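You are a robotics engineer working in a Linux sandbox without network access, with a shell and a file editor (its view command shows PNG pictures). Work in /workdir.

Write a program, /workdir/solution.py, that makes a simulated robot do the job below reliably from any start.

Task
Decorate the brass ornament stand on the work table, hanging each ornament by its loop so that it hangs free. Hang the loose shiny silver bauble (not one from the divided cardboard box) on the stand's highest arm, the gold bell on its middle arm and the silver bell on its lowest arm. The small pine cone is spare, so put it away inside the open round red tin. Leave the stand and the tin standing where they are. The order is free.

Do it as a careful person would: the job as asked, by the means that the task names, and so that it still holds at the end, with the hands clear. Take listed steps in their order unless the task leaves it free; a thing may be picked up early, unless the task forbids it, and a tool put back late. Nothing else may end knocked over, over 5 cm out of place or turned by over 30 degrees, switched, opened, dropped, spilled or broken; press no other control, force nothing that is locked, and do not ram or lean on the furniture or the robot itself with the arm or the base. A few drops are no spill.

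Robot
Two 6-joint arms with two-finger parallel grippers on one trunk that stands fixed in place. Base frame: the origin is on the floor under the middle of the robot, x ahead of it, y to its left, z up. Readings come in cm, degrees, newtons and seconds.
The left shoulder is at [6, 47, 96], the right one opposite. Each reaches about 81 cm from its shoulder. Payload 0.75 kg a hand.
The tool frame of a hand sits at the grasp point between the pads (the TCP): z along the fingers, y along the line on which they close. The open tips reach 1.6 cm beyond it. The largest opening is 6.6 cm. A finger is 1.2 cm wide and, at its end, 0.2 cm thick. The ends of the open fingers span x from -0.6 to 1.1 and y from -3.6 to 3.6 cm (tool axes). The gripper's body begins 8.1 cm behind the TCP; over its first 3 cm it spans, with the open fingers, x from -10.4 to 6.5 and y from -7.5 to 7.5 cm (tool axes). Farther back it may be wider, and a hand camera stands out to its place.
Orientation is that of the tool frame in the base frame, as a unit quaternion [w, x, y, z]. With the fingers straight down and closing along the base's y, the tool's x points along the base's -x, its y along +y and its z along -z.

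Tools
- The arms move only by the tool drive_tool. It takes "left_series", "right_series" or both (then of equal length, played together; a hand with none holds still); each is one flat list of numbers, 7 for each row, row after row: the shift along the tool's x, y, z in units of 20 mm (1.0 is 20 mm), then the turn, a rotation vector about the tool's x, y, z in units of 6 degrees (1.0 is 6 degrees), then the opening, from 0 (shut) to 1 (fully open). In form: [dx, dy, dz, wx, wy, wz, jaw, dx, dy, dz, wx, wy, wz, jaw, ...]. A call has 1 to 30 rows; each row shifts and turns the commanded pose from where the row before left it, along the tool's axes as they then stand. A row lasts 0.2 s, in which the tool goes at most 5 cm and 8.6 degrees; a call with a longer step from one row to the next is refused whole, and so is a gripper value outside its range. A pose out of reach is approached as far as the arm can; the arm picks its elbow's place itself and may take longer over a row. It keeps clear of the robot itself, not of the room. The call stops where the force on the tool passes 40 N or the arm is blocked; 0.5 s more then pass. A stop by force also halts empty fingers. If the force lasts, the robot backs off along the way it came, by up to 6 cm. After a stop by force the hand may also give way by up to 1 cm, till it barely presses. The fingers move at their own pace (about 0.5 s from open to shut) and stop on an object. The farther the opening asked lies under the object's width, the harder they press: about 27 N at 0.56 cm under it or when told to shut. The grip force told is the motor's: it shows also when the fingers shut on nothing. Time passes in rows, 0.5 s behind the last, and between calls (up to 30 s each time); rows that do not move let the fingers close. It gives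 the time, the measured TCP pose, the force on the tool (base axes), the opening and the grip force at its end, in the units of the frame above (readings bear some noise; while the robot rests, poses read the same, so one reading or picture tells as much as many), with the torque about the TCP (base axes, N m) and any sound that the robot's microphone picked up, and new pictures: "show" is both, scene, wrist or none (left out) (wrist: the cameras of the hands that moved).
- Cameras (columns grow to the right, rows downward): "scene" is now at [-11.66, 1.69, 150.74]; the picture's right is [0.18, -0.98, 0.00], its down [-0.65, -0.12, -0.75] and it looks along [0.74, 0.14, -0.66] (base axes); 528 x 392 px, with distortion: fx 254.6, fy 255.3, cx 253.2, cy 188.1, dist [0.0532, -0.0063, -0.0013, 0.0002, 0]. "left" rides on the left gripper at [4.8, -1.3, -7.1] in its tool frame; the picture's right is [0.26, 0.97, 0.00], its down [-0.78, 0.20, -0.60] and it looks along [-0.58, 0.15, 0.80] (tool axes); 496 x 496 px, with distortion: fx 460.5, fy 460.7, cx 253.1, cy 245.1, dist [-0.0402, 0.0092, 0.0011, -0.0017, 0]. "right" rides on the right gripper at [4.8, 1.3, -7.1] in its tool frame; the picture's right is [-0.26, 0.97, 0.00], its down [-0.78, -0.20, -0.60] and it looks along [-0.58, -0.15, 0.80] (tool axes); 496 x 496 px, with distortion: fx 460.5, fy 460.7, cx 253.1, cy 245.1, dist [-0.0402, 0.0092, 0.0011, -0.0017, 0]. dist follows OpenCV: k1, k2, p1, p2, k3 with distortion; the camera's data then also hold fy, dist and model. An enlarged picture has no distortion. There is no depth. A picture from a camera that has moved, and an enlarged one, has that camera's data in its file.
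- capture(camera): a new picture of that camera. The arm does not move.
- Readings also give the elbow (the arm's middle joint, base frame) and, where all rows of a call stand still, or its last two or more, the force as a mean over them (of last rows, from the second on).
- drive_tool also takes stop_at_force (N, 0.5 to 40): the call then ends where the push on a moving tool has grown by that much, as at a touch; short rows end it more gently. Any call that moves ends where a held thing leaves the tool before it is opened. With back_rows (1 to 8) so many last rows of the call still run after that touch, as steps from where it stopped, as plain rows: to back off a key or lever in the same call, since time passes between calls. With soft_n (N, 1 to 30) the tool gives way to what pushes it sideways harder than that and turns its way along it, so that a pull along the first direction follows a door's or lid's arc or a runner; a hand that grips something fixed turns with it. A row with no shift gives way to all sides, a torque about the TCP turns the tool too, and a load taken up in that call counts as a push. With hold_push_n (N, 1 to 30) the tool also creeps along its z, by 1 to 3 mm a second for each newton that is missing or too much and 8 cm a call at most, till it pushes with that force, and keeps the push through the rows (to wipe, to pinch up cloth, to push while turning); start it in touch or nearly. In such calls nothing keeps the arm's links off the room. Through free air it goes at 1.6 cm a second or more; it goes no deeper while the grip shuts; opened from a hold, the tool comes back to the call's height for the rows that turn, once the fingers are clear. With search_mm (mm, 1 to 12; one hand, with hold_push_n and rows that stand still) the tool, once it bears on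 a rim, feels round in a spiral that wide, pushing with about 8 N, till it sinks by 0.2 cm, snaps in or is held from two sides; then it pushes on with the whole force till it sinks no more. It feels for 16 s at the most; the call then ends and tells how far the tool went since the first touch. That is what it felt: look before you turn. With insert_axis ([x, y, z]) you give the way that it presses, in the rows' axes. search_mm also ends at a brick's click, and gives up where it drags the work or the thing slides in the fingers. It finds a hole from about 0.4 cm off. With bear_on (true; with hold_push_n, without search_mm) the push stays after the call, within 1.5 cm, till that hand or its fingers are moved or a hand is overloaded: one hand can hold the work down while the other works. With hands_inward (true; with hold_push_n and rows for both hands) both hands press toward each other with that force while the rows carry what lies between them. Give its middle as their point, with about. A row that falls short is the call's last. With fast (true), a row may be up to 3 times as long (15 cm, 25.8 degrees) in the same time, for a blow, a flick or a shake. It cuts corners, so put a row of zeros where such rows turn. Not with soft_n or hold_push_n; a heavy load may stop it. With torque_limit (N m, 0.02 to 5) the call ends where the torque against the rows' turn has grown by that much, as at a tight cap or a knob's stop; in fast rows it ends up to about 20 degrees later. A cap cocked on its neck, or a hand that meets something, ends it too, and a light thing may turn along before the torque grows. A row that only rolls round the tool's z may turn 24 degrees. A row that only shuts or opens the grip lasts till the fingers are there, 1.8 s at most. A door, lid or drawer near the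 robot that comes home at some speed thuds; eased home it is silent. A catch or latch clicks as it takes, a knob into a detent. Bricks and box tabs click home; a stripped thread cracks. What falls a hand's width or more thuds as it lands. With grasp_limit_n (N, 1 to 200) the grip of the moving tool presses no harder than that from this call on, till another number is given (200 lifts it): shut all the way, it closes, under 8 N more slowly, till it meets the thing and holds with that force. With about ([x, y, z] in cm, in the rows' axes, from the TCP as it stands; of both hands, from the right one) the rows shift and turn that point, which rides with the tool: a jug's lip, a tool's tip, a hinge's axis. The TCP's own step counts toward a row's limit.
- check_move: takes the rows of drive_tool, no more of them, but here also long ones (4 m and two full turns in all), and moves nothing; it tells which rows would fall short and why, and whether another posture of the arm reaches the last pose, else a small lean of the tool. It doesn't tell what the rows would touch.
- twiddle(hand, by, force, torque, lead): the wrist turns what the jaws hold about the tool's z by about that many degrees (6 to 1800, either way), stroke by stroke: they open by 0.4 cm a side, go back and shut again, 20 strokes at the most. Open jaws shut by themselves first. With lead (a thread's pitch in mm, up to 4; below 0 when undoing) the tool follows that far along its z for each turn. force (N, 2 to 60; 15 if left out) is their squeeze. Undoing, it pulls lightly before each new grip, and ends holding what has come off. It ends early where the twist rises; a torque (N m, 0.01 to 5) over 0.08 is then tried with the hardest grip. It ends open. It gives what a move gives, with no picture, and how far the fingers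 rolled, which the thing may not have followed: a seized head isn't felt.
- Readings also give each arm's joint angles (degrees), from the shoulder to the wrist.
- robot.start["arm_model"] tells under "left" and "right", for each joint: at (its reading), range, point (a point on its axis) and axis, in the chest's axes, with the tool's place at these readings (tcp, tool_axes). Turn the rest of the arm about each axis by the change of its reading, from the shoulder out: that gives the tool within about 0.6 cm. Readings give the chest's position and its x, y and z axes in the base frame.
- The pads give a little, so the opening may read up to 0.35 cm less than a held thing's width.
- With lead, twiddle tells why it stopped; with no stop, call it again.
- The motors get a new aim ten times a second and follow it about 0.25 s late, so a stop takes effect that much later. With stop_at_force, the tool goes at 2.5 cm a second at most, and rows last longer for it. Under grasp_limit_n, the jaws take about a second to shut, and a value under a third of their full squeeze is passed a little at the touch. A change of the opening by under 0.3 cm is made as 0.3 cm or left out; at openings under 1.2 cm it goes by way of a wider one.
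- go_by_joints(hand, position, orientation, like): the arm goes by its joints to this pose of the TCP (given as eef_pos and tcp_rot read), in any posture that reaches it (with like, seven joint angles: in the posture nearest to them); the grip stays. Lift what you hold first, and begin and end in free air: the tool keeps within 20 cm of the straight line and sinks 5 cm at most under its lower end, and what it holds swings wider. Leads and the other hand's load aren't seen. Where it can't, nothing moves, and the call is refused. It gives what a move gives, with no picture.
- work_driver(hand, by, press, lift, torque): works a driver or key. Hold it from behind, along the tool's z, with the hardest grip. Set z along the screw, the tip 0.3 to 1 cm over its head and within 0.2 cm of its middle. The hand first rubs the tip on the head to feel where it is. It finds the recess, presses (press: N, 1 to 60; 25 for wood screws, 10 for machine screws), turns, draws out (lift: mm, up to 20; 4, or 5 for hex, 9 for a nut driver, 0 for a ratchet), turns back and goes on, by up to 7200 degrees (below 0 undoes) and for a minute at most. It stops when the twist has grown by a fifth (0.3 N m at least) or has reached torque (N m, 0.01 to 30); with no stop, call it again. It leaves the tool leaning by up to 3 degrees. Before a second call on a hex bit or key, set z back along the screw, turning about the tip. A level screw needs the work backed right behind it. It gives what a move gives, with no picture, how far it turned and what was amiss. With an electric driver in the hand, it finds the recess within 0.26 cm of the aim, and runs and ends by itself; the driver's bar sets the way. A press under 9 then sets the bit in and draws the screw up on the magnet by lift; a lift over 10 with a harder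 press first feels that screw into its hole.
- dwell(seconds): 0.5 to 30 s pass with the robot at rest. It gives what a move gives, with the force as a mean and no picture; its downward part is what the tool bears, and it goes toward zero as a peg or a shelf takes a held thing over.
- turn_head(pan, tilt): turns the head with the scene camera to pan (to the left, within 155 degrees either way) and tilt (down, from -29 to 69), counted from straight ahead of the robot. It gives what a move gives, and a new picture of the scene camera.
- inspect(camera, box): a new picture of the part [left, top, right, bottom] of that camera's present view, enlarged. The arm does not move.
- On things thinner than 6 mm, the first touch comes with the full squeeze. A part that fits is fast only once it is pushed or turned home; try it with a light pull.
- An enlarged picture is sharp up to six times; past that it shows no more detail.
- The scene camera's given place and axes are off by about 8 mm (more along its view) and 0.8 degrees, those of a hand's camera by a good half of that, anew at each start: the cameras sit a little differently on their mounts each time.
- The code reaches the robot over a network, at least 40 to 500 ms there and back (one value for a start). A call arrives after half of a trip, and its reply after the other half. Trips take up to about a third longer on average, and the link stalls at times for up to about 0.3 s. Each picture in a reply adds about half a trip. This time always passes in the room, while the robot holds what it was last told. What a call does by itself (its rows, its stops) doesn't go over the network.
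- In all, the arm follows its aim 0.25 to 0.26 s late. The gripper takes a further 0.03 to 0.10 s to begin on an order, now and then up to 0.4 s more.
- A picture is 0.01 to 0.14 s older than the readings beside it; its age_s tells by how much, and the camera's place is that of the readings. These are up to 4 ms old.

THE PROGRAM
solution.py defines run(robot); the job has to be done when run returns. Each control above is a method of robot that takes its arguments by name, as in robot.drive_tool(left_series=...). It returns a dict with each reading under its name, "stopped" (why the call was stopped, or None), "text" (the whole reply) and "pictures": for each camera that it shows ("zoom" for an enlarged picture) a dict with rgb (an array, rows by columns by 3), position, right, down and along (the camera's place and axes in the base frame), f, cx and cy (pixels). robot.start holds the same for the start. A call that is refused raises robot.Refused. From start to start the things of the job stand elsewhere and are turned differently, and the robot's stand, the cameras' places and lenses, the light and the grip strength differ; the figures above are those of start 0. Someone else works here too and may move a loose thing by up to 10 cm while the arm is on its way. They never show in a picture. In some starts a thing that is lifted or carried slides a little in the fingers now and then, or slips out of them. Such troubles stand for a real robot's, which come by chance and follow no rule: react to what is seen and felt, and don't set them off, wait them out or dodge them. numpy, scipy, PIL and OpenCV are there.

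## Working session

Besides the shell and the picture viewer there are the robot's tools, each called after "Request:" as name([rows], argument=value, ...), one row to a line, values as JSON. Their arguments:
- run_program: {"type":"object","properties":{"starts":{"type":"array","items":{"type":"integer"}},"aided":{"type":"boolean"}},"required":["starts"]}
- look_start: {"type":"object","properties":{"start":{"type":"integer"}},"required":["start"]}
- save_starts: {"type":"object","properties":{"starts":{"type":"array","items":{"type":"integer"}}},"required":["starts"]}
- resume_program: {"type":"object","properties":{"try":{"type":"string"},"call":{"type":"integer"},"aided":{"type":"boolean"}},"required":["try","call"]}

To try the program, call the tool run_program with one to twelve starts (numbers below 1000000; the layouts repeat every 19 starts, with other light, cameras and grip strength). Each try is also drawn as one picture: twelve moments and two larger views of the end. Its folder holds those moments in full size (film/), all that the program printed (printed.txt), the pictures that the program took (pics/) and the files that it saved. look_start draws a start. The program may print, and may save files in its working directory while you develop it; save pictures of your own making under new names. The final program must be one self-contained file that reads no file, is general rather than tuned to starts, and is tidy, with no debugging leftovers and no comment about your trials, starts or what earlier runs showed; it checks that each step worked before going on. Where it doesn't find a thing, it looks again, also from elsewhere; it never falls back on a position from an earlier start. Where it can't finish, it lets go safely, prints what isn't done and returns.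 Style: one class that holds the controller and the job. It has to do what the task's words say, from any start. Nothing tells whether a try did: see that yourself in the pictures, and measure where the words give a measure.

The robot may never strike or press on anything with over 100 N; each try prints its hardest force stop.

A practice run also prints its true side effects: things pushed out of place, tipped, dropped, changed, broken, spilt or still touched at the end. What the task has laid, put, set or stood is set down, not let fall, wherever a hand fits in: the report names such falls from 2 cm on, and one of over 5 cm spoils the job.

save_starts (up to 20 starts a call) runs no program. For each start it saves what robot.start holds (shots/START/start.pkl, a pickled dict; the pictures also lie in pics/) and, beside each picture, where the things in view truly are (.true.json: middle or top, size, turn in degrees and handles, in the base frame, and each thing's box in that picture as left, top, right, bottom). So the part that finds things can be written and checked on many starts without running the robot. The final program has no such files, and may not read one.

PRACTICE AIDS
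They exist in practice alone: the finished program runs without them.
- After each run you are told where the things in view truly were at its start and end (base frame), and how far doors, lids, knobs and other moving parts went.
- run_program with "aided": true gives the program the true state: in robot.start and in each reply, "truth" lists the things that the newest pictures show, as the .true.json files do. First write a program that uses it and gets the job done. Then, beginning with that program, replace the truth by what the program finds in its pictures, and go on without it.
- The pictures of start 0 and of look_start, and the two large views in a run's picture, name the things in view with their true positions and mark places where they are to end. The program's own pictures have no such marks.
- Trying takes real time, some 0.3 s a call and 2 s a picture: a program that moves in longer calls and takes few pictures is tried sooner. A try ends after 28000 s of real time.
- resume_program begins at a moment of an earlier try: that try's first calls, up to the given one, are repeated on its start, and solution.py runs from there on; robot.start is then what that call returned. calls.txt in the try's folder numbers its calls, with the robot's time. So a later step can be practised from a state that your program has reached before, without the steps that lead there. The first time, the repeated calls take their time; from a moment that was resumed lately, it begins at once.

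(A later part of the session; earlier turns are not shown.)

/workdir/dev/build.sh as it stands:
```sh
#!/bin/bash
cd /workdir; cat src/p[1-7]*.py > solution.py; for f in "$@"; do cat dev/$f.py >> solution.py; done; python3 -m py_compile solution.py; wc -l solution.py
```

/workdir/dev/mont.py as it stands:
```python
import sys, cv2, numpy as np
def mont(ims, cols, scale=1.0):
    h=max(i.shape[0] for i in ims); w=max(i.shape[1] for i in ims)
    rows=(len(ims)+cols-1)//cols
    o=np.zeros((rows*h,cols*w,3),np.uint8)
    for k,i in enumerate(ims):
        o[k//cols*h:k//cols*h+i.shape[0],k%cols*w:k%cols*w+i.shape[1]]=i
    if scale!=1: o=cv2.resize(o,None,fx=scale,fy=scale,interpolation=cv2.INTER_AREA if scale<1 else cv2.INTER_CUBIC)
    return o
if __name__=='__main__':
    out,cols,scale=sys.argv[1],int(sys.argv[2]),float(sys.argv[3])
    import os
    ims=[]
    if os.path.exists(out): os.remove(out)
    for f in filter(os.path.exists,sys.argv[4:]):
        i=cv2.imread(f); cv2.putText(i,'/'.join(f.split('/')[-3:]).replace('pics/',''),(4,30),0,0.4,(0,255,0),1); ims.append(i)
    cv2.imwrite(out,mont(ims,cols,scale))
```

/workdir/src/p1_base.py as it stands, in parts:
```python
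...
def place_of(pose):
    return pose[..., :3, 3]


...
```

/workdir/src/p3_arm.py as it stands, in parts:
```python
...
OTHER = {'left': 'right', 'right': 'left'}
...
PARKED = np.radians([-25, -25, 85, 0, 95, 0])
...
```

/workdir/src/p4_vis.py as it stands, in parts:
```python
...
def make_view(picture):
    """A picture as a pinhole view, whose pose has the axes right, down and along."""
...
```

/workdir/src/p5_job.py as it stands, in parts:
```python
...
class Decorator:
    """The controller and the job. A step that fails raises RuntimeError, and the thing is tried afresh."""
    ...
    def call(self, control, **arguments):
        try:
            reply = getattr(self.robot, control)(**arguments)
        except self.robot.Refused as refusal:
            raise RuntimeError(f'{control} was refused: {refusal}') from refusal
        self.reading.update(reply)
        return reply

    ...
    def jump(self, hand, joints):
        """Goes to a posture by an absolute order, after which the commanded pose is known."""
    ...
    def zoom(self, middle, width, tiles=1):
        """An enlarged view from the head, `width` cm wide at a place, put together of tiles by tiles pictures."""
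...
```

View /workdir/start0/pics/000_scene.png

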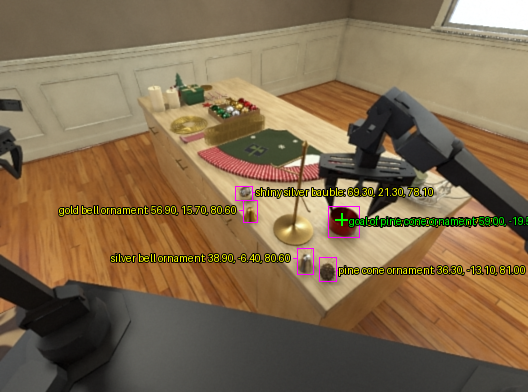

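```bash
cd /workdir && cat > dev/s1.py <<'E'
exec(open('dev/lib.py').read())
ims=[]
for d in ('runs/007_start0','runs/007_start8'):
    R=[r for r in pickle.load(open(d+'/rec.pkl','rb')) if r['kind']=='survey']
    print(d,len(R))
    for i,r in enumerate(R):
        im=cv2.imdecode(r['view'].rgb,1)[...,::-1]; cv2.imwrite('v/sv_%s_%d.png'%(d[-1],i),im)
    print(im.shape,r['view'].f)
E
python3 dev/s1.py; cat runs/007_start0/log.txt | grep -v follow | cut -c1-220 | head -150
```

```text
runs/007_start0 10
(784, 1056, 3) 993.0552693916688
runs/007_start8 2
(784, 1056, 3) 993.0552693916687
   4.9 c7   locate 1 _survey share 0.83 wire 0.79 seen 1.00 n 1 d [-0.66  0.15 -1.56 -0.19  1.17 -0.59]
   4.9 c7   learn scene True offs  mount [ 0.01 -0.09 -0.11  1.09 -0.12  0.13] stand [ 54.09  -1.15  75.86 134.41]
   4.9 c7 truth tin [ 59.16 -19.26  75.81] [0. 0. 1.]
   4.9 c7 truth gold bell [57.42 15.96 75.86] [0. 0. 1.]
   4.9 c7 truth silver bauble [68.37 19.95 78.86] [ 0.66  0.64 -0.39]
   4.9 c7 truth silver bell [39.19 -5.95 75.86] [0. 0. 1.]
   4.9 c7 truth pine cone [ 36.52 -12.62  75.86] [0. 0. 1.]
   4.9 c7 calibrate left
  10.1 c9   locate 2 learn_from_fingers share 0.94 wire 0.00 seen 0.95 n 1 d [-0.31 -0.38 -0.28  0.08 -0.1  -0.69]
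  10.1 c9   learn left True offs [-0. -0.  0. -0. -0.  0.] mount [ 0.33  0.35 -0.22 -0.08  0.2  -0.29] stand [ 54.09  -1.15  75.86 134.41]
  10.1 c9   locate 3 learn_from_stand share 0.82 wire 0.78 seen 1.00 n 1 d [ 0.35  0.51 -0.96  1.89 -0.36  1.01]
  10.1 c9   learn left True offs [-0.26 -0.09 -0.06  2.02 -0.06 -0.88] mount [ 0.34  0.35 -0.22 -0.09  0.14 -0.3 ] stand [ 53.83  -1.81  75.9  134.5 ]
  15.9 c11   locate 4 learn_from_fingers share 0.93 wire 0.00 seen 0.95 n 1 d [ 0.04 -0.01 -0.04  0.19  0.14 -0.2 ]
  15.9 c11   learn left True offs [-0.24 -0.08 -0.05  1.98 -0.05 -0.97] mount [ 0.34  0.36 -0.24 -0.13  0.2  -0.42] stand [ 53.83  -1.79  75.91 134.51]
  15.9 c11   locate 5 learn_from_stand share 0.80 wire 0.80 seen 0.79 n 1 d [-0.39 -0.12  0.28 -0.77 -0.63  0.53]
  15.9 c11   learn left True offs [-0.58 -0.35  0.59  2.31 -0.23 -1.8 ] mount [ 0.34  0.38 -0.24 -0.03  0.21 -0.4 ] stand [ 53.63  -1.76  75.75 134.43]
  21.1 c13   locate 6 learn_from_fingers share 0.92 wire 0.00 seen 0.95 n 1 d [ 0.01  0.   -0.    0.2   0.04  0.09]
  21.1 c13   learn left True offs [-0.57 -0.36  0.6   2.32 -0.23 -1.84] mount [ 0.33  0.38 -0.25 -0.05  0.24 -0.44] stand [ 53.62  -1.75  75.75 134.44]
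  21.1 c13   locate 7 learn_from_stand share 0.86 wire 0.88 seen 0.55 n 1 d [-0.43  0.19 -0.39  0.51  0.54 -0.25]
  21.1 c13   learn left True offs [-0.55 -0.15  0.04  2.33  0.17 -1.77] mount [ 0.32  0.38 -0.25 -0.03  0.29 -0.43] stand [ 53.57  -1.72  75.92 134.51]
  29.4 c15 calibrate right
  33.4 c17   locate 8 learn_from_fingers share 0.95 wire 0.00 seen 0.93 n 1 d [-0.53 -0.46 -0.21 -0.82 -0.17  0.39]
  33.4 c17   learn right True offs [0. 0. 0. 0. 0. 0.] mount [ 0.33  0.45  0.39 -0.08  0.32  0.51] stand [ 53.57  -1.72  75.92 134.51]
  33.4 c17   locate 9 learn_from_stand share 0.87 wire 0.84 seen 0.97 n 1 d [ 0.21  0.19 -0.42 -1.1   0.02  1.52]
  33.4 c17   learn right True offs [-0.15 -0.24  0.47  0.79 -0.85  0.32] mount [ 0.33  0.44  0.38 -0.13  0.34  0.54] stand [ 54.06  -1.23  75.95 135.06]
  38.8 c19   locate 10 learn_from_fingers share 0.93 wire 0.00 seen 0.93 n 1 d [ 0.    0.01 -0.02 -0.32  0.26  0.03]
  38.8 c19   learn right True offs [-0.1  -0.24  0.44  0.66 -0.8   0.31] mount [ 0.31  0.45  0.38 -0.15  0.42  0.67] stand [ 54.05  -1.25  75.95 135.05]
  38.8 c19   locate 11 learn_from_stand share 0.85 wire 0.79 seen 0.92 n 1 d [-0.21 -0.36 -0.27 -0.07  0.2  -1.05]
  38.8 c19   learn right True offs [-0.05 -0.49  0.82  0.46 -1.07  0.2 ] mount [0.3  0.47 0.38 0.   0.5  0.65] stand [ 53.94  -1.34  75.87 134.88]
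  50.2 c22   locate 12 learn_from_fingers share 0.94 wire 0.00 seen 0.93 n 1 d [ 0.01 -0.01 -0.01 -0.22 -0.09 -0.29]
  50.2 c22   learn right True offs [-0.02 -0.49  0.83  0.46 -1.06  0.19] mount [ 0.31  0.47  0.38 -0.06  0.47  0.7 ] stand [ 53.93  -1.35  75.87 134.85]
  50.2 c22   locate 13 learn_from_stand share 0.80 wire 0.88 seen 0.63 n 1 d [-0.33 -0.19 -0.12  0.14  0.44  0.17]
  50.2 c22   learn right True offs [-0.06 -0.43  0.52  0.48 -0.86  0.12] mount [0.31 0.48 0.38 0.05 0.44 0.67] stand [ 53.87  -1.43  75.93 134.84]
  62.1 c28 truth tin [ 59.06 -19.49  75.88] [0. 0. 1.]
  62.1 c28 truth gold bell [57.07 15.71 75.93] [0. 0. 1.]
  62.1 c28 truth silver bauble [67.98 19.78 78.93] [ 0.65  0.65 -0.39]
  62.1 c28 truth silver bell [39.   -6.34 75.93] [0. 0. 1.]
  62.1 c28 truth pine cone [ 36.38 -13.03  75.93] [0. 0. 1.]
  62.1 c28 handle gold bell
  62.1 c28 plan gold bell left True cost 2.6 | pick head -84 pitch 38 yz 0.00 xz -0.79 | goal head -86 pitch 38 yz 0.00 xz -0.79 tilt 0 yaw 30 q [  18.   52.   73.   64.   52. -107.] [ 28.  46.  49.  47.  62. -72.] cpu 0
  68.5 c29   watch right [-17.5  -16.63  29.56]
  74.8 c31   locate 14 look_again share 0.68 wire 0.74 seen 1.00 n 1 d [-0.08 -0.48 -0.01  0.15 -0.15  1.47]
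  74.8 c31 plan gold bell left True cost 2.3 | pick head -95 pitch 38 yz 0.00 xz -0.79 | goal head -88 pitch 38 yz 0.00 xz -0.79 tilt 0 yaw 20 q [  18.   58.   62.   57.   63. -106.] [ 28.  48.  46.  47.  65. -73.] cpu 0
  74.8 c31 pick_up left gold bell
  77.7 c33   locate 15 look_again share 0.71 wire 0.72 seen 0.76 n 1 d [-0.06  0.57  0.14 -0.02 -0.46 -0.52]
  85.2 c36   jaw left 0 -> 3.53 13.1
  87.8 c37 hang left gold bell
  90.5 c38   STOPPED drive_tool stopped in row 9 (left hand): the held thing left the tool; the commanded pose is now the measured one | clock: 90.5 left_eef_pos: [58.67, 12.31, 98.47] left_tcp_rot: [0.305, 0.622, 0.657,
  90.5 c38   !! travel the left arm stopped: stopped in row 9 (left hand): the held thing left the tool; the commanded pose is now the measured one
  90.5 c38   !! hang the left arm stopped: stopped in row 9 (left hand): the held thing left the tool; the commanded pose is now the measured one
  90.5 c38   !! handle the left arm stopped: stopped in row 9 (left hand): the held thing left the tool; the commanded pose is now the measured one
  90.5 c38 clear_away
  94.3 c40   jaw left 6.6 -> 6.6 0.1
 105.9 c46 truth tin [ 59.06 -19.49  75.88] [0. 0. 1.]
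 105.9 c46 truth gold bell [64.13  2.69 75.93] [0. 0. 1.]
 105.9 c46 truth silver bauble [67.98 19.78 78.93] [ 0.65  0.65 -0.39]
 105.9 c46 truth silver bell [39.   -6.34 75.93] [0. 0. 1.]
 105.9 c46 truth pine cone [ 36.38 -13.03  75.93] [0. 0. 1.]
 105.9 c46 handle silver bauble
 105.9 c46 plan silver bauble left True cost 4.3 | pick head -4 pitch 60 yz 0.05 xz 0.51 | goal head -75 pitch -40 yz -0.66 xz 0.38 tilt 0 yaw 0 q [  28.   61.   46.  -18.   45. -142.] [ 37.  51.  84. 149.  92. -32.] cpu
 113.6 c47   watch right [-29.02   5.67  44.5 ]
 122.2 c50   locate 16 look_again share 0.73 wire 0.75 seen 1.00 n 1 d [-0.14 -0.07  0.06  1.57 -0.4  -0.06]
 122.2 c50 plan silver bauble left True cost 4.1 | pick head 3 pitch 40 yz -0.01 xz -0.77 | goal head -91 pitch -44 yz 0.65 xz -0.32 tilt 10 yaw 0 q [ 32.  57.  64. -64.  29.  85.] [ 34.  56.  77. 139. 100. 158.] cpu 0.6
 122.2 c50 pick_up left silver bauble
 132.5 c53   locate 17 look_again share 0.61 wire 0.72 seen 0.89 n 1 d [ 0.6   0.03  0.01 -2.53  0.72 -1.61]
 143.8 c59   jaw left 0 -> 5.73 12.2
 146.4 c60 hang left silver bauble
 162.4 c64   locate 18 learn_from_stand share 0.82 wire 0.83 seen 0.57 n 1 d [-0.06  0.05  0.11 -0.07 -0.36  0.75]
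 162.4 c64   learn right True offs [-0.1  -0.47  0.55  0.48 -0.84  0.18] mount [0.31 0.49 0.38 0.08 0.42 0.66] stand [ 53.86  -1.46  75.92 134.9 ]
 162.4 c64   locate 19 measure_grip share 0.75 wire 0.67 seen 0.74 n 1 d [ 0.44  1.06 -1.3  -1.17 -0.51 -2.84]
 162.4 c64   grip True change [ 0.36  0.08 -1.71 -0.05 -2.63 -1.67] loop in arm [15.26 -0.91 -1.19]
 165.9 c67   locate 20 learn_from_stand share 0.82 wire 0.82 seen 0.57 n 1 d [-0.01  0.02  0.05  0.01 -0.28  0.26]
 165.9 c67   learn right True offs [-0.12 -0.51  0.6   0.51 -0.84  0.19] mount [0.32 0.49 0.38 0.09 0.39 0.66] stand [ 53.84  -1.48  75.91 134.91]
 165.9 c67   locate 21 measure_grip share 0.74 wire 0.67 seen 0.81 n 1 d [ 0.06 -0.04  0.02  0.59 -0.16  2.72]
 165.9 c67   grip True change [ 0.08  0.01  0.06 -0.28  1.86  2.05] loop in arm [13.13  0.02  0.41]
 172.7 c70   locate 22 learn_from_stand share 0.76 wire 0.76 seen 0.45 n 1 d [-0.01  0.01  0.05 -0.06 -0.2   0.53]
 172.7 c70   learn right True offs [-0.13 -0.53  0.61  0.51 -0.84  0.21] mount [0.32 0.49 0.38 0.1  0.38 0.65] stand [ 53.84  -1.49  75.91 134.93]
 172.7 c70   locate 23 measure_grip share 0.69 wire 0.66 seen 0.80 n 1 d [ 0.   -0.05  0.03 -0.18 -0.57  0.3 ]
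 172.7 c70   grip True change [-0.03 -0.02  0.05 -0.08 -0.27  0.61] loop in arm [7.28 0.11 0.44]
 175.5 c71 let_go left silver bauble
 177.5 c72   jaw left 6.6 -> 6.59 0.1
 180.7 c73 clear_away
 198.7 c80 truth tin [ 59.07 -19.55  75.86] [0. 0. 1.]
 198.7 c80 truth gold bell [64.1   2.64 75.91] [0. 0. 1.]
 198.7 c80 truth silver bauble [ 48.9    3.46 101.81] [0. 0. 1.]
 198.7 c80 truth silver bell [38.98 -6.43 75.91] [0. 0. 1.]
 198.7 c80 truth pine cone [ 36.38 -13.12  75.91] [0. 0. 1.]
 198.7 c80 handle silver bell
 198.7 c80 plan silver bell left True cost 5.7 | pick head -105 pitch 30 yz 0.00 xz -0.87 | goal head 5 pitch 28 yz -0.17 xz -0.87 tilt 10 yaw 40 q [  45.   56.   70.   76.   50. -113.] [ 67.  58.  45. -67.  67. 105.] cp
 209.4 c82   watch right [  8.93 -31.23  37.  ]
 217.4 c85   locate 24 look_again share 0.70 wire 0.81 seen 1.00 n 1 d [-0.08 -0.09  0.02 -0.68 -0.92 51.09]
 217.4 c85 plan silver bell left True cost 1.5 | pick head -101 pitch 30 yz 0.02 xz -0.87 | goal head 2 pitch 30 yz 0.00 xz -0.87 tilt 0 yaw 0 q [  46.   55.   74.   80.   46. -116.] [ 66.  54.  51. -66.  63.  94.] cpu 0
 217.4 c85 pick_up left silver bell
 220.5 c87   locate 25 look_again share 0.51 wire 0.45 seen 0.72 n 1 d [ 0.13  0.34  0.05 -0.3  -0.15 10.54]
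 228.0 c90   jaw left 0 -> 3.58 12.8
 230.5 c91 hang left silver bell
 243.6 c94   locate 26 learn_from_stand share 0.88 wire 0.82 seen 0.74 n 1 d [-0.06  0.3   0.16  0.29 -0.24 -2.45]
 243.6 c94   learn right True offs [-0.15 -0.22  0.29  0.44 -0.73  0.27] mount [0.32 0.49 0.38 0.11 0.43 0.66] stand [ 53.89  -1.41  75.89 134.89]
 243.6 c94   locate 27 measure_grip share 0.56 wire 0.32 seen 0.90 n 1 d [  0.15   0.12  -0.06   1.51   3.52 -26.74]
 243.6 c94   grip False change [ 0.  0.  0. -0. -0.  0.] loop in arm [15.06 -0.03  0.18]
 248.1 c95   watch right [ -1.97 -34.23  18.  ]
 248.1 c96   locate 28 learn_from_stand share 0.81 wire 0.82 seen 0.57 n 1 d [-0.02 -0.02  0.22 -0.5  -0.16 -0.21]
 248.1 c96   learn right True offs [-0.13 -0.12  0.22  0.44 -0.72  0.29] mount [0.33 0.48 0.37 0.05 0.42 0.67] stand [ 53.89  -1.4   75.91 134.88]
 248.1 c96   locate 29 measure_grip share 0.61 wire 0.36 seen 0.81 n 1 d [ 0.02  0.99 -0.22 -3.34  0.26 27.49]
 248.1 c96   grip False change [ 0.  0.  0. -0. -0.  0.] loop in arm [15.    0.04  0.21]
 252.7 c97   watch right [-14.56 -22.05  42.51]
 252.7 c98   locate 30 learn_from_stand share 0.91 wire 0.88 seen 0.88 n 1 d [ 0.1   0.23 -0.01 -0.15  0.06  0.89]
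 252.7 c98   learn right True offs [-0.17 -0.17  0.26  0.45 -0.69  0.31] mount [0.33 0.47 0.37 0.07 0.43 0.67] stand [ 53.91  -1.41  75.93 134.95]
 252.7 c98   locate 31 measure_grip share 0.59 wire 0.21 seen 0.81 n 1 d [ 0.2   0.04 -0.09  0.59 -0.32  1.22]
 252.7 c98   grip False change [ 0.  0.  0. -0. -0.  0.] loop in arm [14.98  0.05  0.2 ]
 256.7 c99   watch right [ -7.52 -38.44  31.  ]
 256.7 c100   locate 32 learn_from_stand share 0.86 wire 0.88 seen 0.86 n 1 d [ 0.15  0.11  0.2  -0.34  0.04 -0.46]
 256.7 c100   learn right True offs [-0.16 -0.11  0.22  0.44 -0.68  0.27] mount [0.33 0.47 0.37 0.06 0.44 0.68] stand [ 53.92  -1.38  75.95 134.94]
 256.7 c100   locate 33 measure_grip share 0.63 wire 0.31 seen 0.74 n 1 d [ 0.08  1.17 -0.59  0.24  0.12  8.98]
 256.7 c100   grip False change [ 0.  0.  0. -0. -0.  0.] loop in arm [14.98  0.09  0.17]
 256.7 c100   !! hang the loop cannot be seen
 256.7 c100   !! handle the loop cannot be seen
 256.7 c100 clear_away
 256.7 c100 set_down left silver bell
 274.3 c104 let_go left silver bell
 276.7 c105   jaw left 6.6 -> 6.56 0.0
 294.8 c113 truth tin [ 59.15 -19.44  75.9 ] [0. 0. 1.]
 294.8 c113 truth gold bell [64.18  2.75 75.95] [0. 0. 1.]
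 294.8 c113 truth silver bauble [ 48.98   3.57 101.85] [0. 0. 1.]
 294.8 c113 truth silver bell [39.07 -6.21 75.95] [0. 0. 1.]
 294.8 c113 truth pine cone [ 36.46 -13.01  75.95] [0. 0. 1.]
 294.8 c113 handle pine cone
 294.8 c113 plan pine cone right True cost 2.8 | pick head 110 pitch 70 yz 0.00 xz -0.34 | goal head -4 pitch 70 yz 0.00 xz -0.34 tilt 0  q [ 40.  30. 101.  26.  46. -89.] [ 31.  50.  61. -14.  54.  41.] cpu 0.6
 303.3 c116   locate 34 look_again share 0.67 wire 0.64 seen 1.00 n 1 d [-0.1  -0.19  0.03 -0.29  0.27 -2.14]
 303.3 c116 plan pine cone right True cost 2.8 | pick head 109 pitch 70 yz 0.01 xz -0.34 | goal head -4 pitch 70 yz 0.00 xz -0.34 tilt 0  q [ 40.  30. 101.  26.  45. -86.] [ 31.  50.  61. -14.  54.  41.] cpu 0.5
 303.3 c116 pick_up right pine cone
 305.9 c118   locate 35 look_again share 0.75 wire 0.73 seen 0.86 n 1 d [-0.03  0.05  0.03 -0.04  0.55  2.01]
 313.4 c121   jaw right 0 -> 4.27 12.3
 316.0 c122 stow right pine cone
 324.5 c126   locate 36 stow share 0.61 wire 0.00 seen 0.92 n 1 d [ 0.35 -0.16 -0.03 -0.14 -0.01  0.04]
 324.5 c126   locate 37 stow share 0.57 wire 0.00 seen 0.62 n 2 d [ 0.08 -0.01 -0.1  -0.03  0.19 -0.39]
 324.5 c126 set_down right pine cone
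 334.4 c131 let_go right pine cone
 336.6 c132   jaw right 5.619999999999999 -> 5.62 0.1
 339.8 c133 clear_away
 348.7 c135   jaw right 6.6 -> 6.6 0.0
 348.7 c139 truth tin [ 59.15 -19.44  75.9 ] [0. 0. 1.]
 348.7 c139 truth gold bell [64.18  2.75 75.95] [0. 0. 1.]
 348.7 c139 truth silver bauble [ 48.98   3.57 101.85] [0. 0. 1.]
 348.7 c139 truth silver bell [39.07 -6.21 75.95] [0. 0. 1.]
 348.7 c139 truth pine cone [ 60.45 -19.64  76.35] [0. 0. 1.]
 348.7 c139 handle gold bell
 348.7 c139   !! plan no grasp leads to its place
 348.7 c139   !! handle no grasp leads to its place
 348.7 c139 clear_away
```

View /workdir/v/sv_0_0.png

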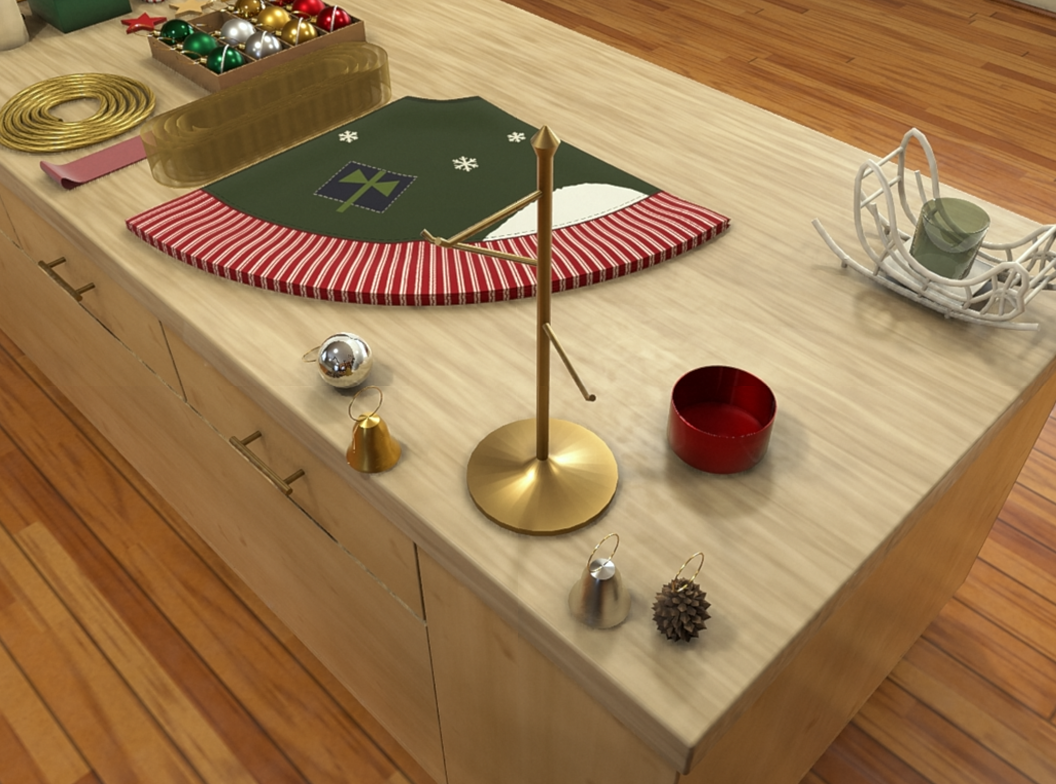

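```bash
cd /workdir && for d in runs/007_start0 runs/007_start8; do echo $d; grep -E "jaw|follow|STOPPED|let_go" $d/log.txt | awk '{ if ($3=="follow") { if ($NF<6.3) printf "%s:%s ", $1, $NF } else {print ""; print substr($0,1,150)} }'; done; cat runs/007_start8/printed.txt | head -20; cat > dev/collect.py <<'E'


def run(robot):
    import pickle
    j = Decorator(robot)
    for hand in OTHER:
        j.jump(hand, PARKED)
    r = j.call('turn_head', pan=0, tilt=45)
    j.scene = make_view(r['pictures']['scene']); truth = r['truth']
    view = j.zoom(np.array([55, 0, 84.]), 100, 2)
    enc = lambda v: Data(**dict(vars(v), rgb=cv2.imencode('.png', v.rgb)[1]))
    pickle.dump(dict(view=enc(view), scene=enc(j.scene), truth=truth), open('mosaic.pkl', 'wb'))
E
dev/build.sh collect
```

```text
runs/007_start0

  85.2 c36   jaw left 0 -> 3.53 13.1
87.8:3.53 
  90.5 c38   STOPPED drive_tool stopped in row 9 (left hand): the held thing left the tool; the commanded pose is now the measured one | clock: 90.5 l

  90.5 c38   !! follow the left arm stopped: stopped in row 9 (left hand): the held thing left the tool; the commanded pose is now the measured one

  94.3 c40   jaw left 6.6 -> 6.6 0.1

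 143.8 c59   jaw left 0 -> 5.73 12.2
146.4:5.73 162.4:5.39 164.6:5.39 165.9:5.39 168.5:5.39 172.7:5.39 175.5:5.39 
 175.5 c71 let_go left silver bauble

 177.5 c72   jaw left 6.6 -> 6.59 0.1

 228.0 c90   jaw left 0 -> 3.58 12.8
230.5:3.58 243.6:3.58 269.4:3.56 270.8:3.56 274.3:3.56 
 274.3 c104 let_go left silver bell

 276.7 c105   jaw left 6.6 -> 6.56 0.0

 313.4 c121   jaw right 0 -> 4.27 12.3
316.0:4.22 324.5:4.22 326.3:4.22 327.7:4.22 329.1:4.22 332.4:4.22 334.4:4.22 
 334.4 c131 let_go right pine cone

 336.6 c132   jaw right 5.619999999999999 -> 5.62 0.1
339.8:5.62 345.9:5.62 
 348.7 c135   jaw right 6.6 -> 6.6 0.0

 380.4 c154   jaw right 0 -> 3.52 13.1
383.4:3.52 389.5:3.53 391.7:3.53 393.9:3.53 395.2:3.53 396.6:3.53 398.0:3.53 401.6:3.53 404.5:3.53 
 404.5 c166 let_go right silver bell

 406.9 c167   jaw right 6.6 -> 6.6 0.0
runs/007_start8

  86.1 c37   jaw left 0 -> 3.56 12.2
88.8:3.38 98.3:3.31 101.5:3.31 105.0:3.31 106.5:3.31 108.0:3.31 
 108.8 c49   STOPPED drive_tool stopped in row 1 (left hand): the force on the tool passed its limit at 40 N (the readings are from after the stop); t

 108.8 c49   !! follow the left arm stopped: stopped in row 1 (left hand): the force on the tool passed its limit at 40 N (the readings are from after

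 119.5 c52   STOPPED drive_tool stopped in row 7 (left hand): the held thing left the tool; the commanded pose is now the measured one | clock: 119.5 

 119.5 c52   !! follow the left arm stopped: stopped in row 7 (left hand): the held thing left the tool; the commanded pose is now the measured one

    self.follow(hand, best.path[1:], CARRY_PACE if thing else TRAVEL_PACE)

  File "solution.py", line 646, in follow
gold bell: the left arm stopped: stopped in row 1 (left hand): the force on the tool passed its limit at 40 N (the readings are from after the stop); the commanded pose is now the measured one
elf, *a, **k)
  File "solution.py", line 646, in follow
    self.drive(hand, commands + commands[-1:])
    ~~~~~~~~~~^^^^^^^^^^^^^^^^^^^^^^^^^^^^^^^^
  File "solution.py", line 632, in drive
    raise RuntimeError(f"the {hand} arm stopped: {reply['stopped']}")
RuntimeError: the left arm stopped: stopped in row 7 (left hand): the held thing left the tool; the commanded pose is now the measured one

1119 solution.py
```

Request:
run_program(starts=[0,1,2,3,4,5,6,7,8,9,10,11], aided=true)

```text
start 0: the program ran to its end; ended at 6 s after 7 calls; force stops 0; side effects: none; picture: runs/008_start0/film.png
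truly, at the start (base frame, cm): shiny silver bauble middle [69.3, 21.3, 78.1], turned 135.0 degrees; top arm of the stand top [48.8, 3.5, 109.2], turned -135.0 degrees; gold bell ornament middle [56.9, 15.7, 80.6], turned 132.0 degrees; middle arm of the stand top [56.1, 5.2, 102.2], turned 160.0 degrees; silver bell ornament middle [38.9, -6.4, 80.6], turned 135.0 degrees; low arm of the stand top [47.2, -3.8, 96.2], turned -70.0 degrees; pine cone ornament middle [36.3, -13.1, 81.0], turned -46.0 degrees; round tin middle [59.0, -19.5, 78.7], turned -41.0 degrees
truly, at the end (base frame, cm): shiny silver bauble middle [69.3, 21.3, 78.1], turned 135.0 degrees; top arm of the stand top [48.8, 3.5, 109.2], turned -135.0 degrees; gold bell ornament middle [56.9, 15.7, 80.6], turned 132.0 degrees; middle arm of the stand top [56.1, 5.2, 102.2], turned 160.0 degrees; silver bell ornament middle [38.9, -6.4, 80.6], turned 135.0 degrees; low arm of the stand top [47.2, -3.8, 96.2], turned -70.0 degrees; pine cone ornament middle [36.3, -13.1, 81.0], turned -46.0 degrees; round tin middle [59.0, -19.5, 78.7], turned -41.0 degrees

start 1: the program ran to its end; ended at 6 s after 7 calls; force stops 0; side effects: none; picture: runs/008_start1/film.png
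truly, at the start (base frame, cm): shiny silver bauble middle [76.4, 28.3, 78.1], turned 135.0 degrees; top arm of the stand top [55.9, 10.6, 109.2], turned -135.0 degrees; gold bell ornament middle [69.2, 18.5, 80.6], turned 126.0 degrees; middle arm of the stand top [63.2, 12.2, 102.2], turned 160.0 degrees; silver bell ornament middle [46.0, 0.7, 80.6], turned 135.0 degrees; low arm of the stand top [54.2, 3.3, 96.2], turned -70.0 degrees; pine cone ornament middle [48.5, -7.6, 81.0], turned -40.0 degrees; round tin middle [68.0, -15.4, 78.7], turned 118.0 degrees
truly, at the end (base frame, cm): shiny silver bauble middle [76.4, 28.3, 78.1], turned 135.0 degrees; top arm of the stand top [55.9, 10.6, 109.2], turned -135.0 degrees; gold bell ornament middle [69.2, 18.5, 80.6], turned 126.0 degrees; middle arm of the stand top [63.2, 12.2, 102.2], turned 160.0 degrees; silver bell ornament middle [46.0, 0.7, 80.6], turned 135.0 degrees; low arm of the stand top [54.2, 3.3, 96.2], turned -70.0 degrees; pine cone ornament middle [48.5, -7.6, 81.0], turned -40.0 degrees; round tin middle [68.0, -15.4, 78.7], turned 118.0 degrees

start 2: the program ran to its end; ended at 10 s after 7 calls; force stops 0; side effects: none; picture: runs/008_start2/film.png
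truly, at the start (base frame, cm): shiny silver bauble middle [76.4, 28.3, 78.1], turned 135.0 degrees; top arm of the stand top [55.9, 10.6, 109.2], turned -135.0 degrees; gold bell ornament middle [65.1, 19.8, 80.6], turned 135.0 degrees; middle arm of the stand top [63.2, 12.2, 102.2], turned 160.0 degrees; silver bell ornament middle [48.1, -2.0, 80.6], turned -50.0 degrees; low arm of the stand top [54.2, 3.3, 96.2], turned -70.0 degrees; pine cone ornament middle [43.8, -9.9, 81.0], turned 135.0 degrees; round tin middle [56.7, -21.8, 78.7], turned 140.0 degrees
truly, at the end (base frame, cm): shiny silver bauble middle [76.4, 28.3, 78.1], turned 135.0 degrees; top arm of the stand top [55.9, 10.6, 109.2], turned -135.0 degrees; gold bell ornament middle [65.1, 19.8, 80.6], turned 135.0 degrees; middle arm of the stand top [63.2, 12.2, 102.2], turned 160.0 degrees; silver bell ornament middle [48.1, -2.0, 80.6], turned -50.0 degrees; low arm of the stand top [54.2, 3.3, 96.2], turned -70.0 degrees; pine cone ornament middle [43.8, -9.9, 81.0], turned 135.0 degrees; round tin middle [56.7, -21.8, 78.7], turned 140.0 degrees

start 3: the program ran to its end; ended at 7 s after 7 calls; force stops 0; side effects: none; picture: runs/008_start3/film.png
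truly, at the start (base frame, cm): shiny silver bauble middle [69.3, 21.3, 78.1], turned 135.0 degrees; top arm of the stand top [48.8, 3.5, 109.2], turned -135.0 degrees; gold bell ornament middle [58.0, 12.7, 80.6], turned 135.0 degrees; middle arm of the stand top [56.1, 5.2, 102.2], turned 160.0 degrees; silver bell ornament middle [39.2, -8.4, 80.6], turned -116.0 degrees; low arm of the stand top [47.2, -3.8, 96.2], turned -70.0 degrees; pine cone ornament middle [35.9, -17.0, 81.0], turned -51.0 degrees; round tin middle [53.3, -24.6, 78.7], turned -95.0 degrees
truly, at the end (base frame, cm): shiny silver bauble middle [69.3, 21.3, 78.1], turned 135.0 degrees; top arm of the stand top [48.8, 3.5, 109.2], turned -135.0 degrees; gold bell ornament middle [58.0, 12.7, 80.6], turned 135.0 degrees; middle arm of the stand top [56.1, 5.2, 102.2], turned 160.0 degrees; silver bell ornament middle [39.2, -8.4, 80.6], turned -116.0 degrees; low arm of the stand top [47.2, -3.8, 96.2], turned -70.0 degrees; pine cone ornament middle [35.9, -17.0, 81.0], turned -51.0 degrees; round tin middle [53.3, -24.6, 78.7], turned -95.0 degrees

start 4: the program ran to its end; ended at 8 s after 7 calls; force stops 0; side effects: none; picture: runs/008_start4/film.png
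truly, at the start (base frame, cm): shiny silver bauble middle [72.9, 24.8, 78.1], turned 135.0 degrees; top arm of the stand top [52.3, 7.1, 109.2], turned -135.0 degrees; gold bell ornament middle [64.7, 15.9, 80.6], turned -50.0 degrees; middle arm of the stand top [59.7, 8.7, 102.2], turned 160.0 degrees; silver bell ornament middle [44.1, -6.2, 80.6], turned 169.0 degrees; low arm of the stand top [50.7, -0.3, 96.2], turned -70.0 degrees; pine cone ornament middle [40.3, -13.4, 81.0], turned 135.0 degrees; round tin middle [51.3, -21.0, 78.7], turned 50.0 degrees
truly, at the end (base frame, cm): shiny silver bauble middle [72.9, 24.8, 78.1], turned 135.0 degrees; top arm of the stand top [52.3, 7.1, 109.2], turned -135.0 degrees; gold bell ornament middle [64.7, 15.9, 80.6], turned -50.0 degrees; middle arm of the stand top [59.7, 8.7, 102.2], turned 160.0 degrees; silver bell ornament middle [44.1, -6.2, 80.6], turned 169.0 degrees; low arm of the stand top [50.7, -0.3, 96.2], turned -70.0 degrees; pine cone ornament middle [40.3, -13.4, 81.0], turned 135.0 degrees; round tin middle [51.3, -21.0, 78.7], turned 50.0 degrees

start 5: the program ran to its end; ended at 7 s after 7 calls; force stops 0; side effects: none; picture: runs/008_start5/film.png
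truly, at the start (base frame, cm): shiny silver bauble middle [69.3, 21.3, 78.1], turned 135.0 degrees; top arm of the stand top [48.8, 3.5, 109.2], turned -135.0 degrees; gold bell ornament middle [58.0, 12.7, 80.6], turned 135.0 degrees; middle arm of the stand top [56.1, 5.2, 102.2], turned 160.0 degrees; silver bell ornament middle [38.5, -7.2, 80.6], turned 68.0 degrees; low arm of the stand top [47.2, -3.8, 96.2], turned -70.0 degrees; pine cone ornament middle [34.9, -14.4, 81.0], turned -133.0 degrees; round tin middle [47.7, -24.0, 78.7], turned 11.0 degrees; brass ornament stand middle [52.5, -0.2, 95.2], turned -45.0 degrees
truly, at the end (base frame, cm): shiny silver bauble middle [69.3, 21.3, 78.1], turned 135.0 degrees; top arm of the stand top [48.8, 3.5, 109.2], turned -135.0 degrees; gold bell ornament middle [58.0, 12.7, 80.6], turned 135.0 degrees; middle arm of the stand top [56.1, 5.2, 102.2], turned 160.0 degrees; silver bell ornament middle [38.5, -7.2, 80.6], turned 68.0 degrees; low arm of the stand top [47.2, -3.8, 96.2], turned -70.0 degrees; pine cone ornament middle [34.9, -14.4, 81.0], turned -133.0 degrees; round tin middle [47.7, -24.0, 78.7], turned 11.0 degrees

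start 6: the program ran to its end; ended at 7 s after 7 calls; force stops 0; side effects: none; picture: runs/008_start6/film.png
truly, at the start (base frame, cm): shiny silver bauble middle [65.8, 17.7, 78.1], turned 135.0 degrees; top arm of the stand top [45.3, 0.0, 109.2], turned -135.0 degrees; gold bell ornament middle [54.4, 9.2, 80.6], turned 135.0 degrees; middle arm of the stand top [52.6, 1.6, 102.2], turned 160.0 degrees; silver bell ornament middle [35.4, -9.9, 80.6], turned 135.0 degrees; low arm of the stand top [43.6, -7.3, 96.2], turned -70.0 degrees; pine cone ornament middle [30.5, -19.0, 81.0], turned -37.0 degrees; round tin middle [43.1, -26.0, 78.7], turned -7.0 degrees; brass ornament stand middle [49.0, -3.7, 95.2], turned -45.0 degrees
truly, at the end (base frame, cm): shiny silver bauble middle [65.8, 17.7, 78.1], turned 135.0 degrees; top arm of the stand top [45.3, 0.0, 109.2], turned -135.0 degrees; gold bell ornament middle [54.4, 9.2, 80.6], turned 135.0 degrees; middle arm of the stand top [52.6, 1.6, 102.2], turned 160.0 degrees; silver bell ornament middle [35.4, -9.9, 80.6], turned 135.0 degrees; low arm of the stand top [43.6, -7.3, 96.2], turned -70.0 degrees; pine cone ornament middle [30.5, -19.0, 81.0], turned -37.0 degrees; round tin middle [43.1, -26.0, 78.7], turned -7.0 degrees

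start 7: the program ran to its end; ended at 5 s after 7 calls; force stops 0; side effects: none; picture: runs/008_start7/film.png
truly, at the start (base frame, cm): shiny silver bauble middle [76.4, 28.3, 78.1], turned 135.0 degrees; top arm of the stand top [55.9, 10.6, 109.2], turned -135.0 degrees; gold bell ornament middle [65.1, 19.8, 80.6], turned 135.0 degrees; middle arm of the stand top [63.2, 12.2, 102.2], turned 160.0 degrees; silver bell ornament middle [45.8, -1.1, 80.6], turned -170.0 degrees; low arm of the stand top [54.2, 3.3, 96.2], turned -70.0 degrees; pine cone ornament middle [42.0, -9.1, 81.0], turned -30.0 degrees; round tin middle [65.1, -22.3, 78.7], turned 35.0 degrees
truly, at the end (base frame, cm): shiny silver bauble middle [76.4, 28.3, 78.1], turned 135.0 degrees; top arm of the stand top [55.9, 10.6, 109.2], turned -135.0 degrees; gold bell ornament middle [65.1, 19.8, 80.6], turned 135.0 degrees; middle arm of the stand top [63.2, 12.2, 102.2], turned 160.0 degrees; silver bell ornament middle [45.8, -1.1, 80.6], turned -170.0 degrees; low arm of the stand top [54.2, 3.3, 96.2], turned -70.0 degrees; pine cone ornament middle [42.0, -9.1, 81.0], turned -30.0 degrees; round tin middle [65.1, -22.3, 78.7], turned 35.0 degrees

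start 8: the program ran to its end; ended at 5 s after 7 calls; force stops 0; side effects: none; picture: runs/008_start8/film.png
truly, at the start (base frame, cm): shiny silver bauble middle [76.4, 28.3, 78.1], turned 135.0 degrees; top arm of the stand top [55.9, 10.6, 109.2], turned -135.0 degrees; gold bell ornament middle [65.1, 22.6, 80.6], turned -129.0 degrees; middle arm of the stand top [63.2, 12.2, 102.2], turned 160.0 degrees; silver bell ornament middle [46.0, 0.7, 80.6], turned 135.0 degrees; low arm of the stand top [54.2, 3.3, 96.2], turned -70.0 degrees; pine cone ornament middle [48.2, -6.9, 81.0], turned -119.0 degrees; round tin middle [65.3, -16.8, 78.7], turned 83.0 degrees
truly, at the end (base frame, cm): shiny silver bauble middle [76.4, 28.3, 78.1], turned 135.0 degrees; top arm of the stand top [55.9, 10.6, 109.2], turned -135.0 degrees; gold bell ornament middle [65.1, 22.6, 80.6], turned -129.0 degrees; middle arm of the stand top [63.2, 12.2, 102.2], turned 160.0 degrees; silver bell ornament middle [46.0, 0.7, 80.6], turned 135.0 degrees; low arm of the stand top [54.2, 3.3, 96.2], turned -70.0 degrees; pine cone ornament middle [48.2, -6.9, 81.0], turned -119.0 degrees; round tin middle [65.3, -16.8, 78.7], turned 83.0 degrees

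start 9: the program ran to its end; ended at 6 s after 7 calls; force stops 0; side effects: none; picture: runs/008_start9/film.png
truly, at the start (base frame, cm): shiny silver bauble middle [69.3, 21.3, 78.1], turned 135.0 degrees; top arm of the stand top [48.8, 3.5, 109.2], turned -135.0 degrees; gold bell ornament middle [58.0, 12.7, 80.6], turned 135.0 degrees; middle arm of the stand top [56.1, 5.2, 102.2], turned 160.0 degrees; silver bell ornament middle [39.0, -8.6, 80.6], turned 29.0 degrees; low arm of the stand top [47.2, -3.8, 96.2], turned -70.0 degrees; pine cone ornament middle [35.4, -15.0, 81.0], turned -48.0 degrees; round tin middle [55.6, -20.6, 78.7], turned 53.0 degrees
truly, at the end (base frame, cm): shiny silver bauble middle [69.3, 21.3, 78.1], turned 135.0 degrees; top arm of the stand top [48.8, 3.5, 109.2], turned -135.0 degrees; gold bell ornament middle [58.0, 12.7, 80.6], turned 135.0 degrees; middle arm of the stand top [56.1, 5.2, 102.2], turned 160.0 degrees; silver bell ornament middle [39.0, -8.6, 80.6], turned 29.0 degrees; low arm of the stand top [47.2, -3.8, 96.2], turned -70.0 degrees; pine cone ornament middle [35.4, -15.0, 81.0], turned -48.0 degrees; round tin middle [55.6, -20.6, 78.7], turned 53.0 degrees

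start 10: the program ran to its end; ended at 4 s after 7 calls; force stops 0; side effects: none; picture: runs/008_start10/film.png
truly, at the start (base frame, cm): shiny silver bauble middle [76.4, 28.3, 78.1], turned 135.0 degrees; top arm of the stand top [55.9, 10.6, 109.2], turned -135.0 degrees; gold bell ornament middle [66.4, 20.3, 80.6], turned 126.0 degrees; middle arm of the stand top [63.2, 12.2, 102.2], turned 160.0 degrees; silver bell ornament middle [47.3, -3.3, 80.6], turned -123.0 degrees; low arm of the stand top [54.2, 3.3, 96.2], turned -70.0 degrees; pine cone ornament middle [47.9, -14.4, 81.0], turned 142.0 degrees; round tin middle [59.4, -23.8, 78.7], turned 70.0 degrees
truly, at the end (base frame, cm): shiny silver bauble middle [76.4, 28.3, 78.1], turned 135.0 degrees; top arm of the stand top [55.9, 10.6, 109.2], turned -135.0 degrees; gold bell ornament middle [66.4, 20.3, 80.6], turned 126.0 degrees; middle arm of the stand top [63.2, 12.2, 102.2], turned 160.0 degrees; silver bell ornament middle [47.3, -3.3, 80.6], turned -123.0 degrees; low arm of the stand top [54.2, 3.3, 96.2], turned -70.0 degrees; pine cone ornament middle [47.9, -14.4, 81.0], turned 142.0 degrees; round tin middle [59.4, -23.8, 78.7], turned 70.0 degrees

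start 11: the program ran to its end; ended at 7 s after 7 calls; force stops 0; side effects: none; picture: runs/008_start11/film.png
truly, at the start (base frame, cm): shiny silver bauble middle [76.4, 28.3, 78.1], turned 135.0 degrees; top arm of the stand top [55.9, 10.6, 109.2], turned -135.0 degrees; gold bell ornament middle [65.8, 21.8, 80.6], turned 43.0 degrees; middle arm of the stand top [63.2, 12.2, 102.2], turned 160.0 degrees; silver bell ornament middle [46.0, 0.7, 80.6], turned 135.0 degrees; low arm of the stand top [54.2, 3.3, 96.2], turned -70.0 degrees; pine cone ornament middle [44.6, -8.1, 81.0], turned 65.0 degrees; round tin middle [57.5, -23.0, 78.7], turned -173.0 degrees
truly, at the end (base frame, cm): shiny silver bauble middle [76.4, 28.3, 78.1], turned 135.0 degrees; top arm of the stand top [55.9, 10.6, 109.2], turned -135.0 degrees; gold bell ornament middle [65.8, 21.8, 80.6], turned 43.0 degrees; middle arm of the stand top [63.2, 12.2, 102.2], turned 160.0 degrees; silver bell ornament middle [46.0, 0.7, 80.6], turned 135.0 degrees; low arm of the stand top [54.2, 3.3, 96.2], turned -70.0 degrees; pine cone ornament middle [44.6, -8.1, 81.0], turned 65.0 degrees; round tin middle [57.5, -23.0, 78.7], turned -173.0 degrees
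```

```bash
cd /workdir && cat > dev/s1.py <<'E'
exec(open('dev/lib.py').read())
ims=[]
for s in range(12):
    r=pickle.load(open(f'runs/008_start{s}/mosaic.pkl','rb')); im=cv2.imdecode(r['view'].rgb,1)[...,::-1]; ims.append(cv2.resize(im,None,fx=.42,fy=.42,interpolation=cv2.INTER_AREA)); print(s,round(r['view'].f),place_of(r['view'].pose),end='; ')
cv2.imwrite('v/a.png',mont(ims,4))
E
python3 dev/s1.py
```

```text
0 993 [-11.83   0.01 150.16]; 1 993 [-11.83   0.01 150.15]; 2 993 [-11.84   0.01 150.15]; 3 993 [-11.83   0.   150.16]; 4 993 [-11.83  -0.01 150.15]; 5 993 [-11.83   0.01 150.15]; 6 993 [-11.83   0.01 150.15]; 7 993 [-11.83  -0.01 150.18]; 8 993 [-11.83   0.01 150.16]; 9 993 [-11.82   0.   150.17]; 10 993 [-11.83  -0.01 150.15]; 11 993 [-11.82   0.   150.17]; 
```

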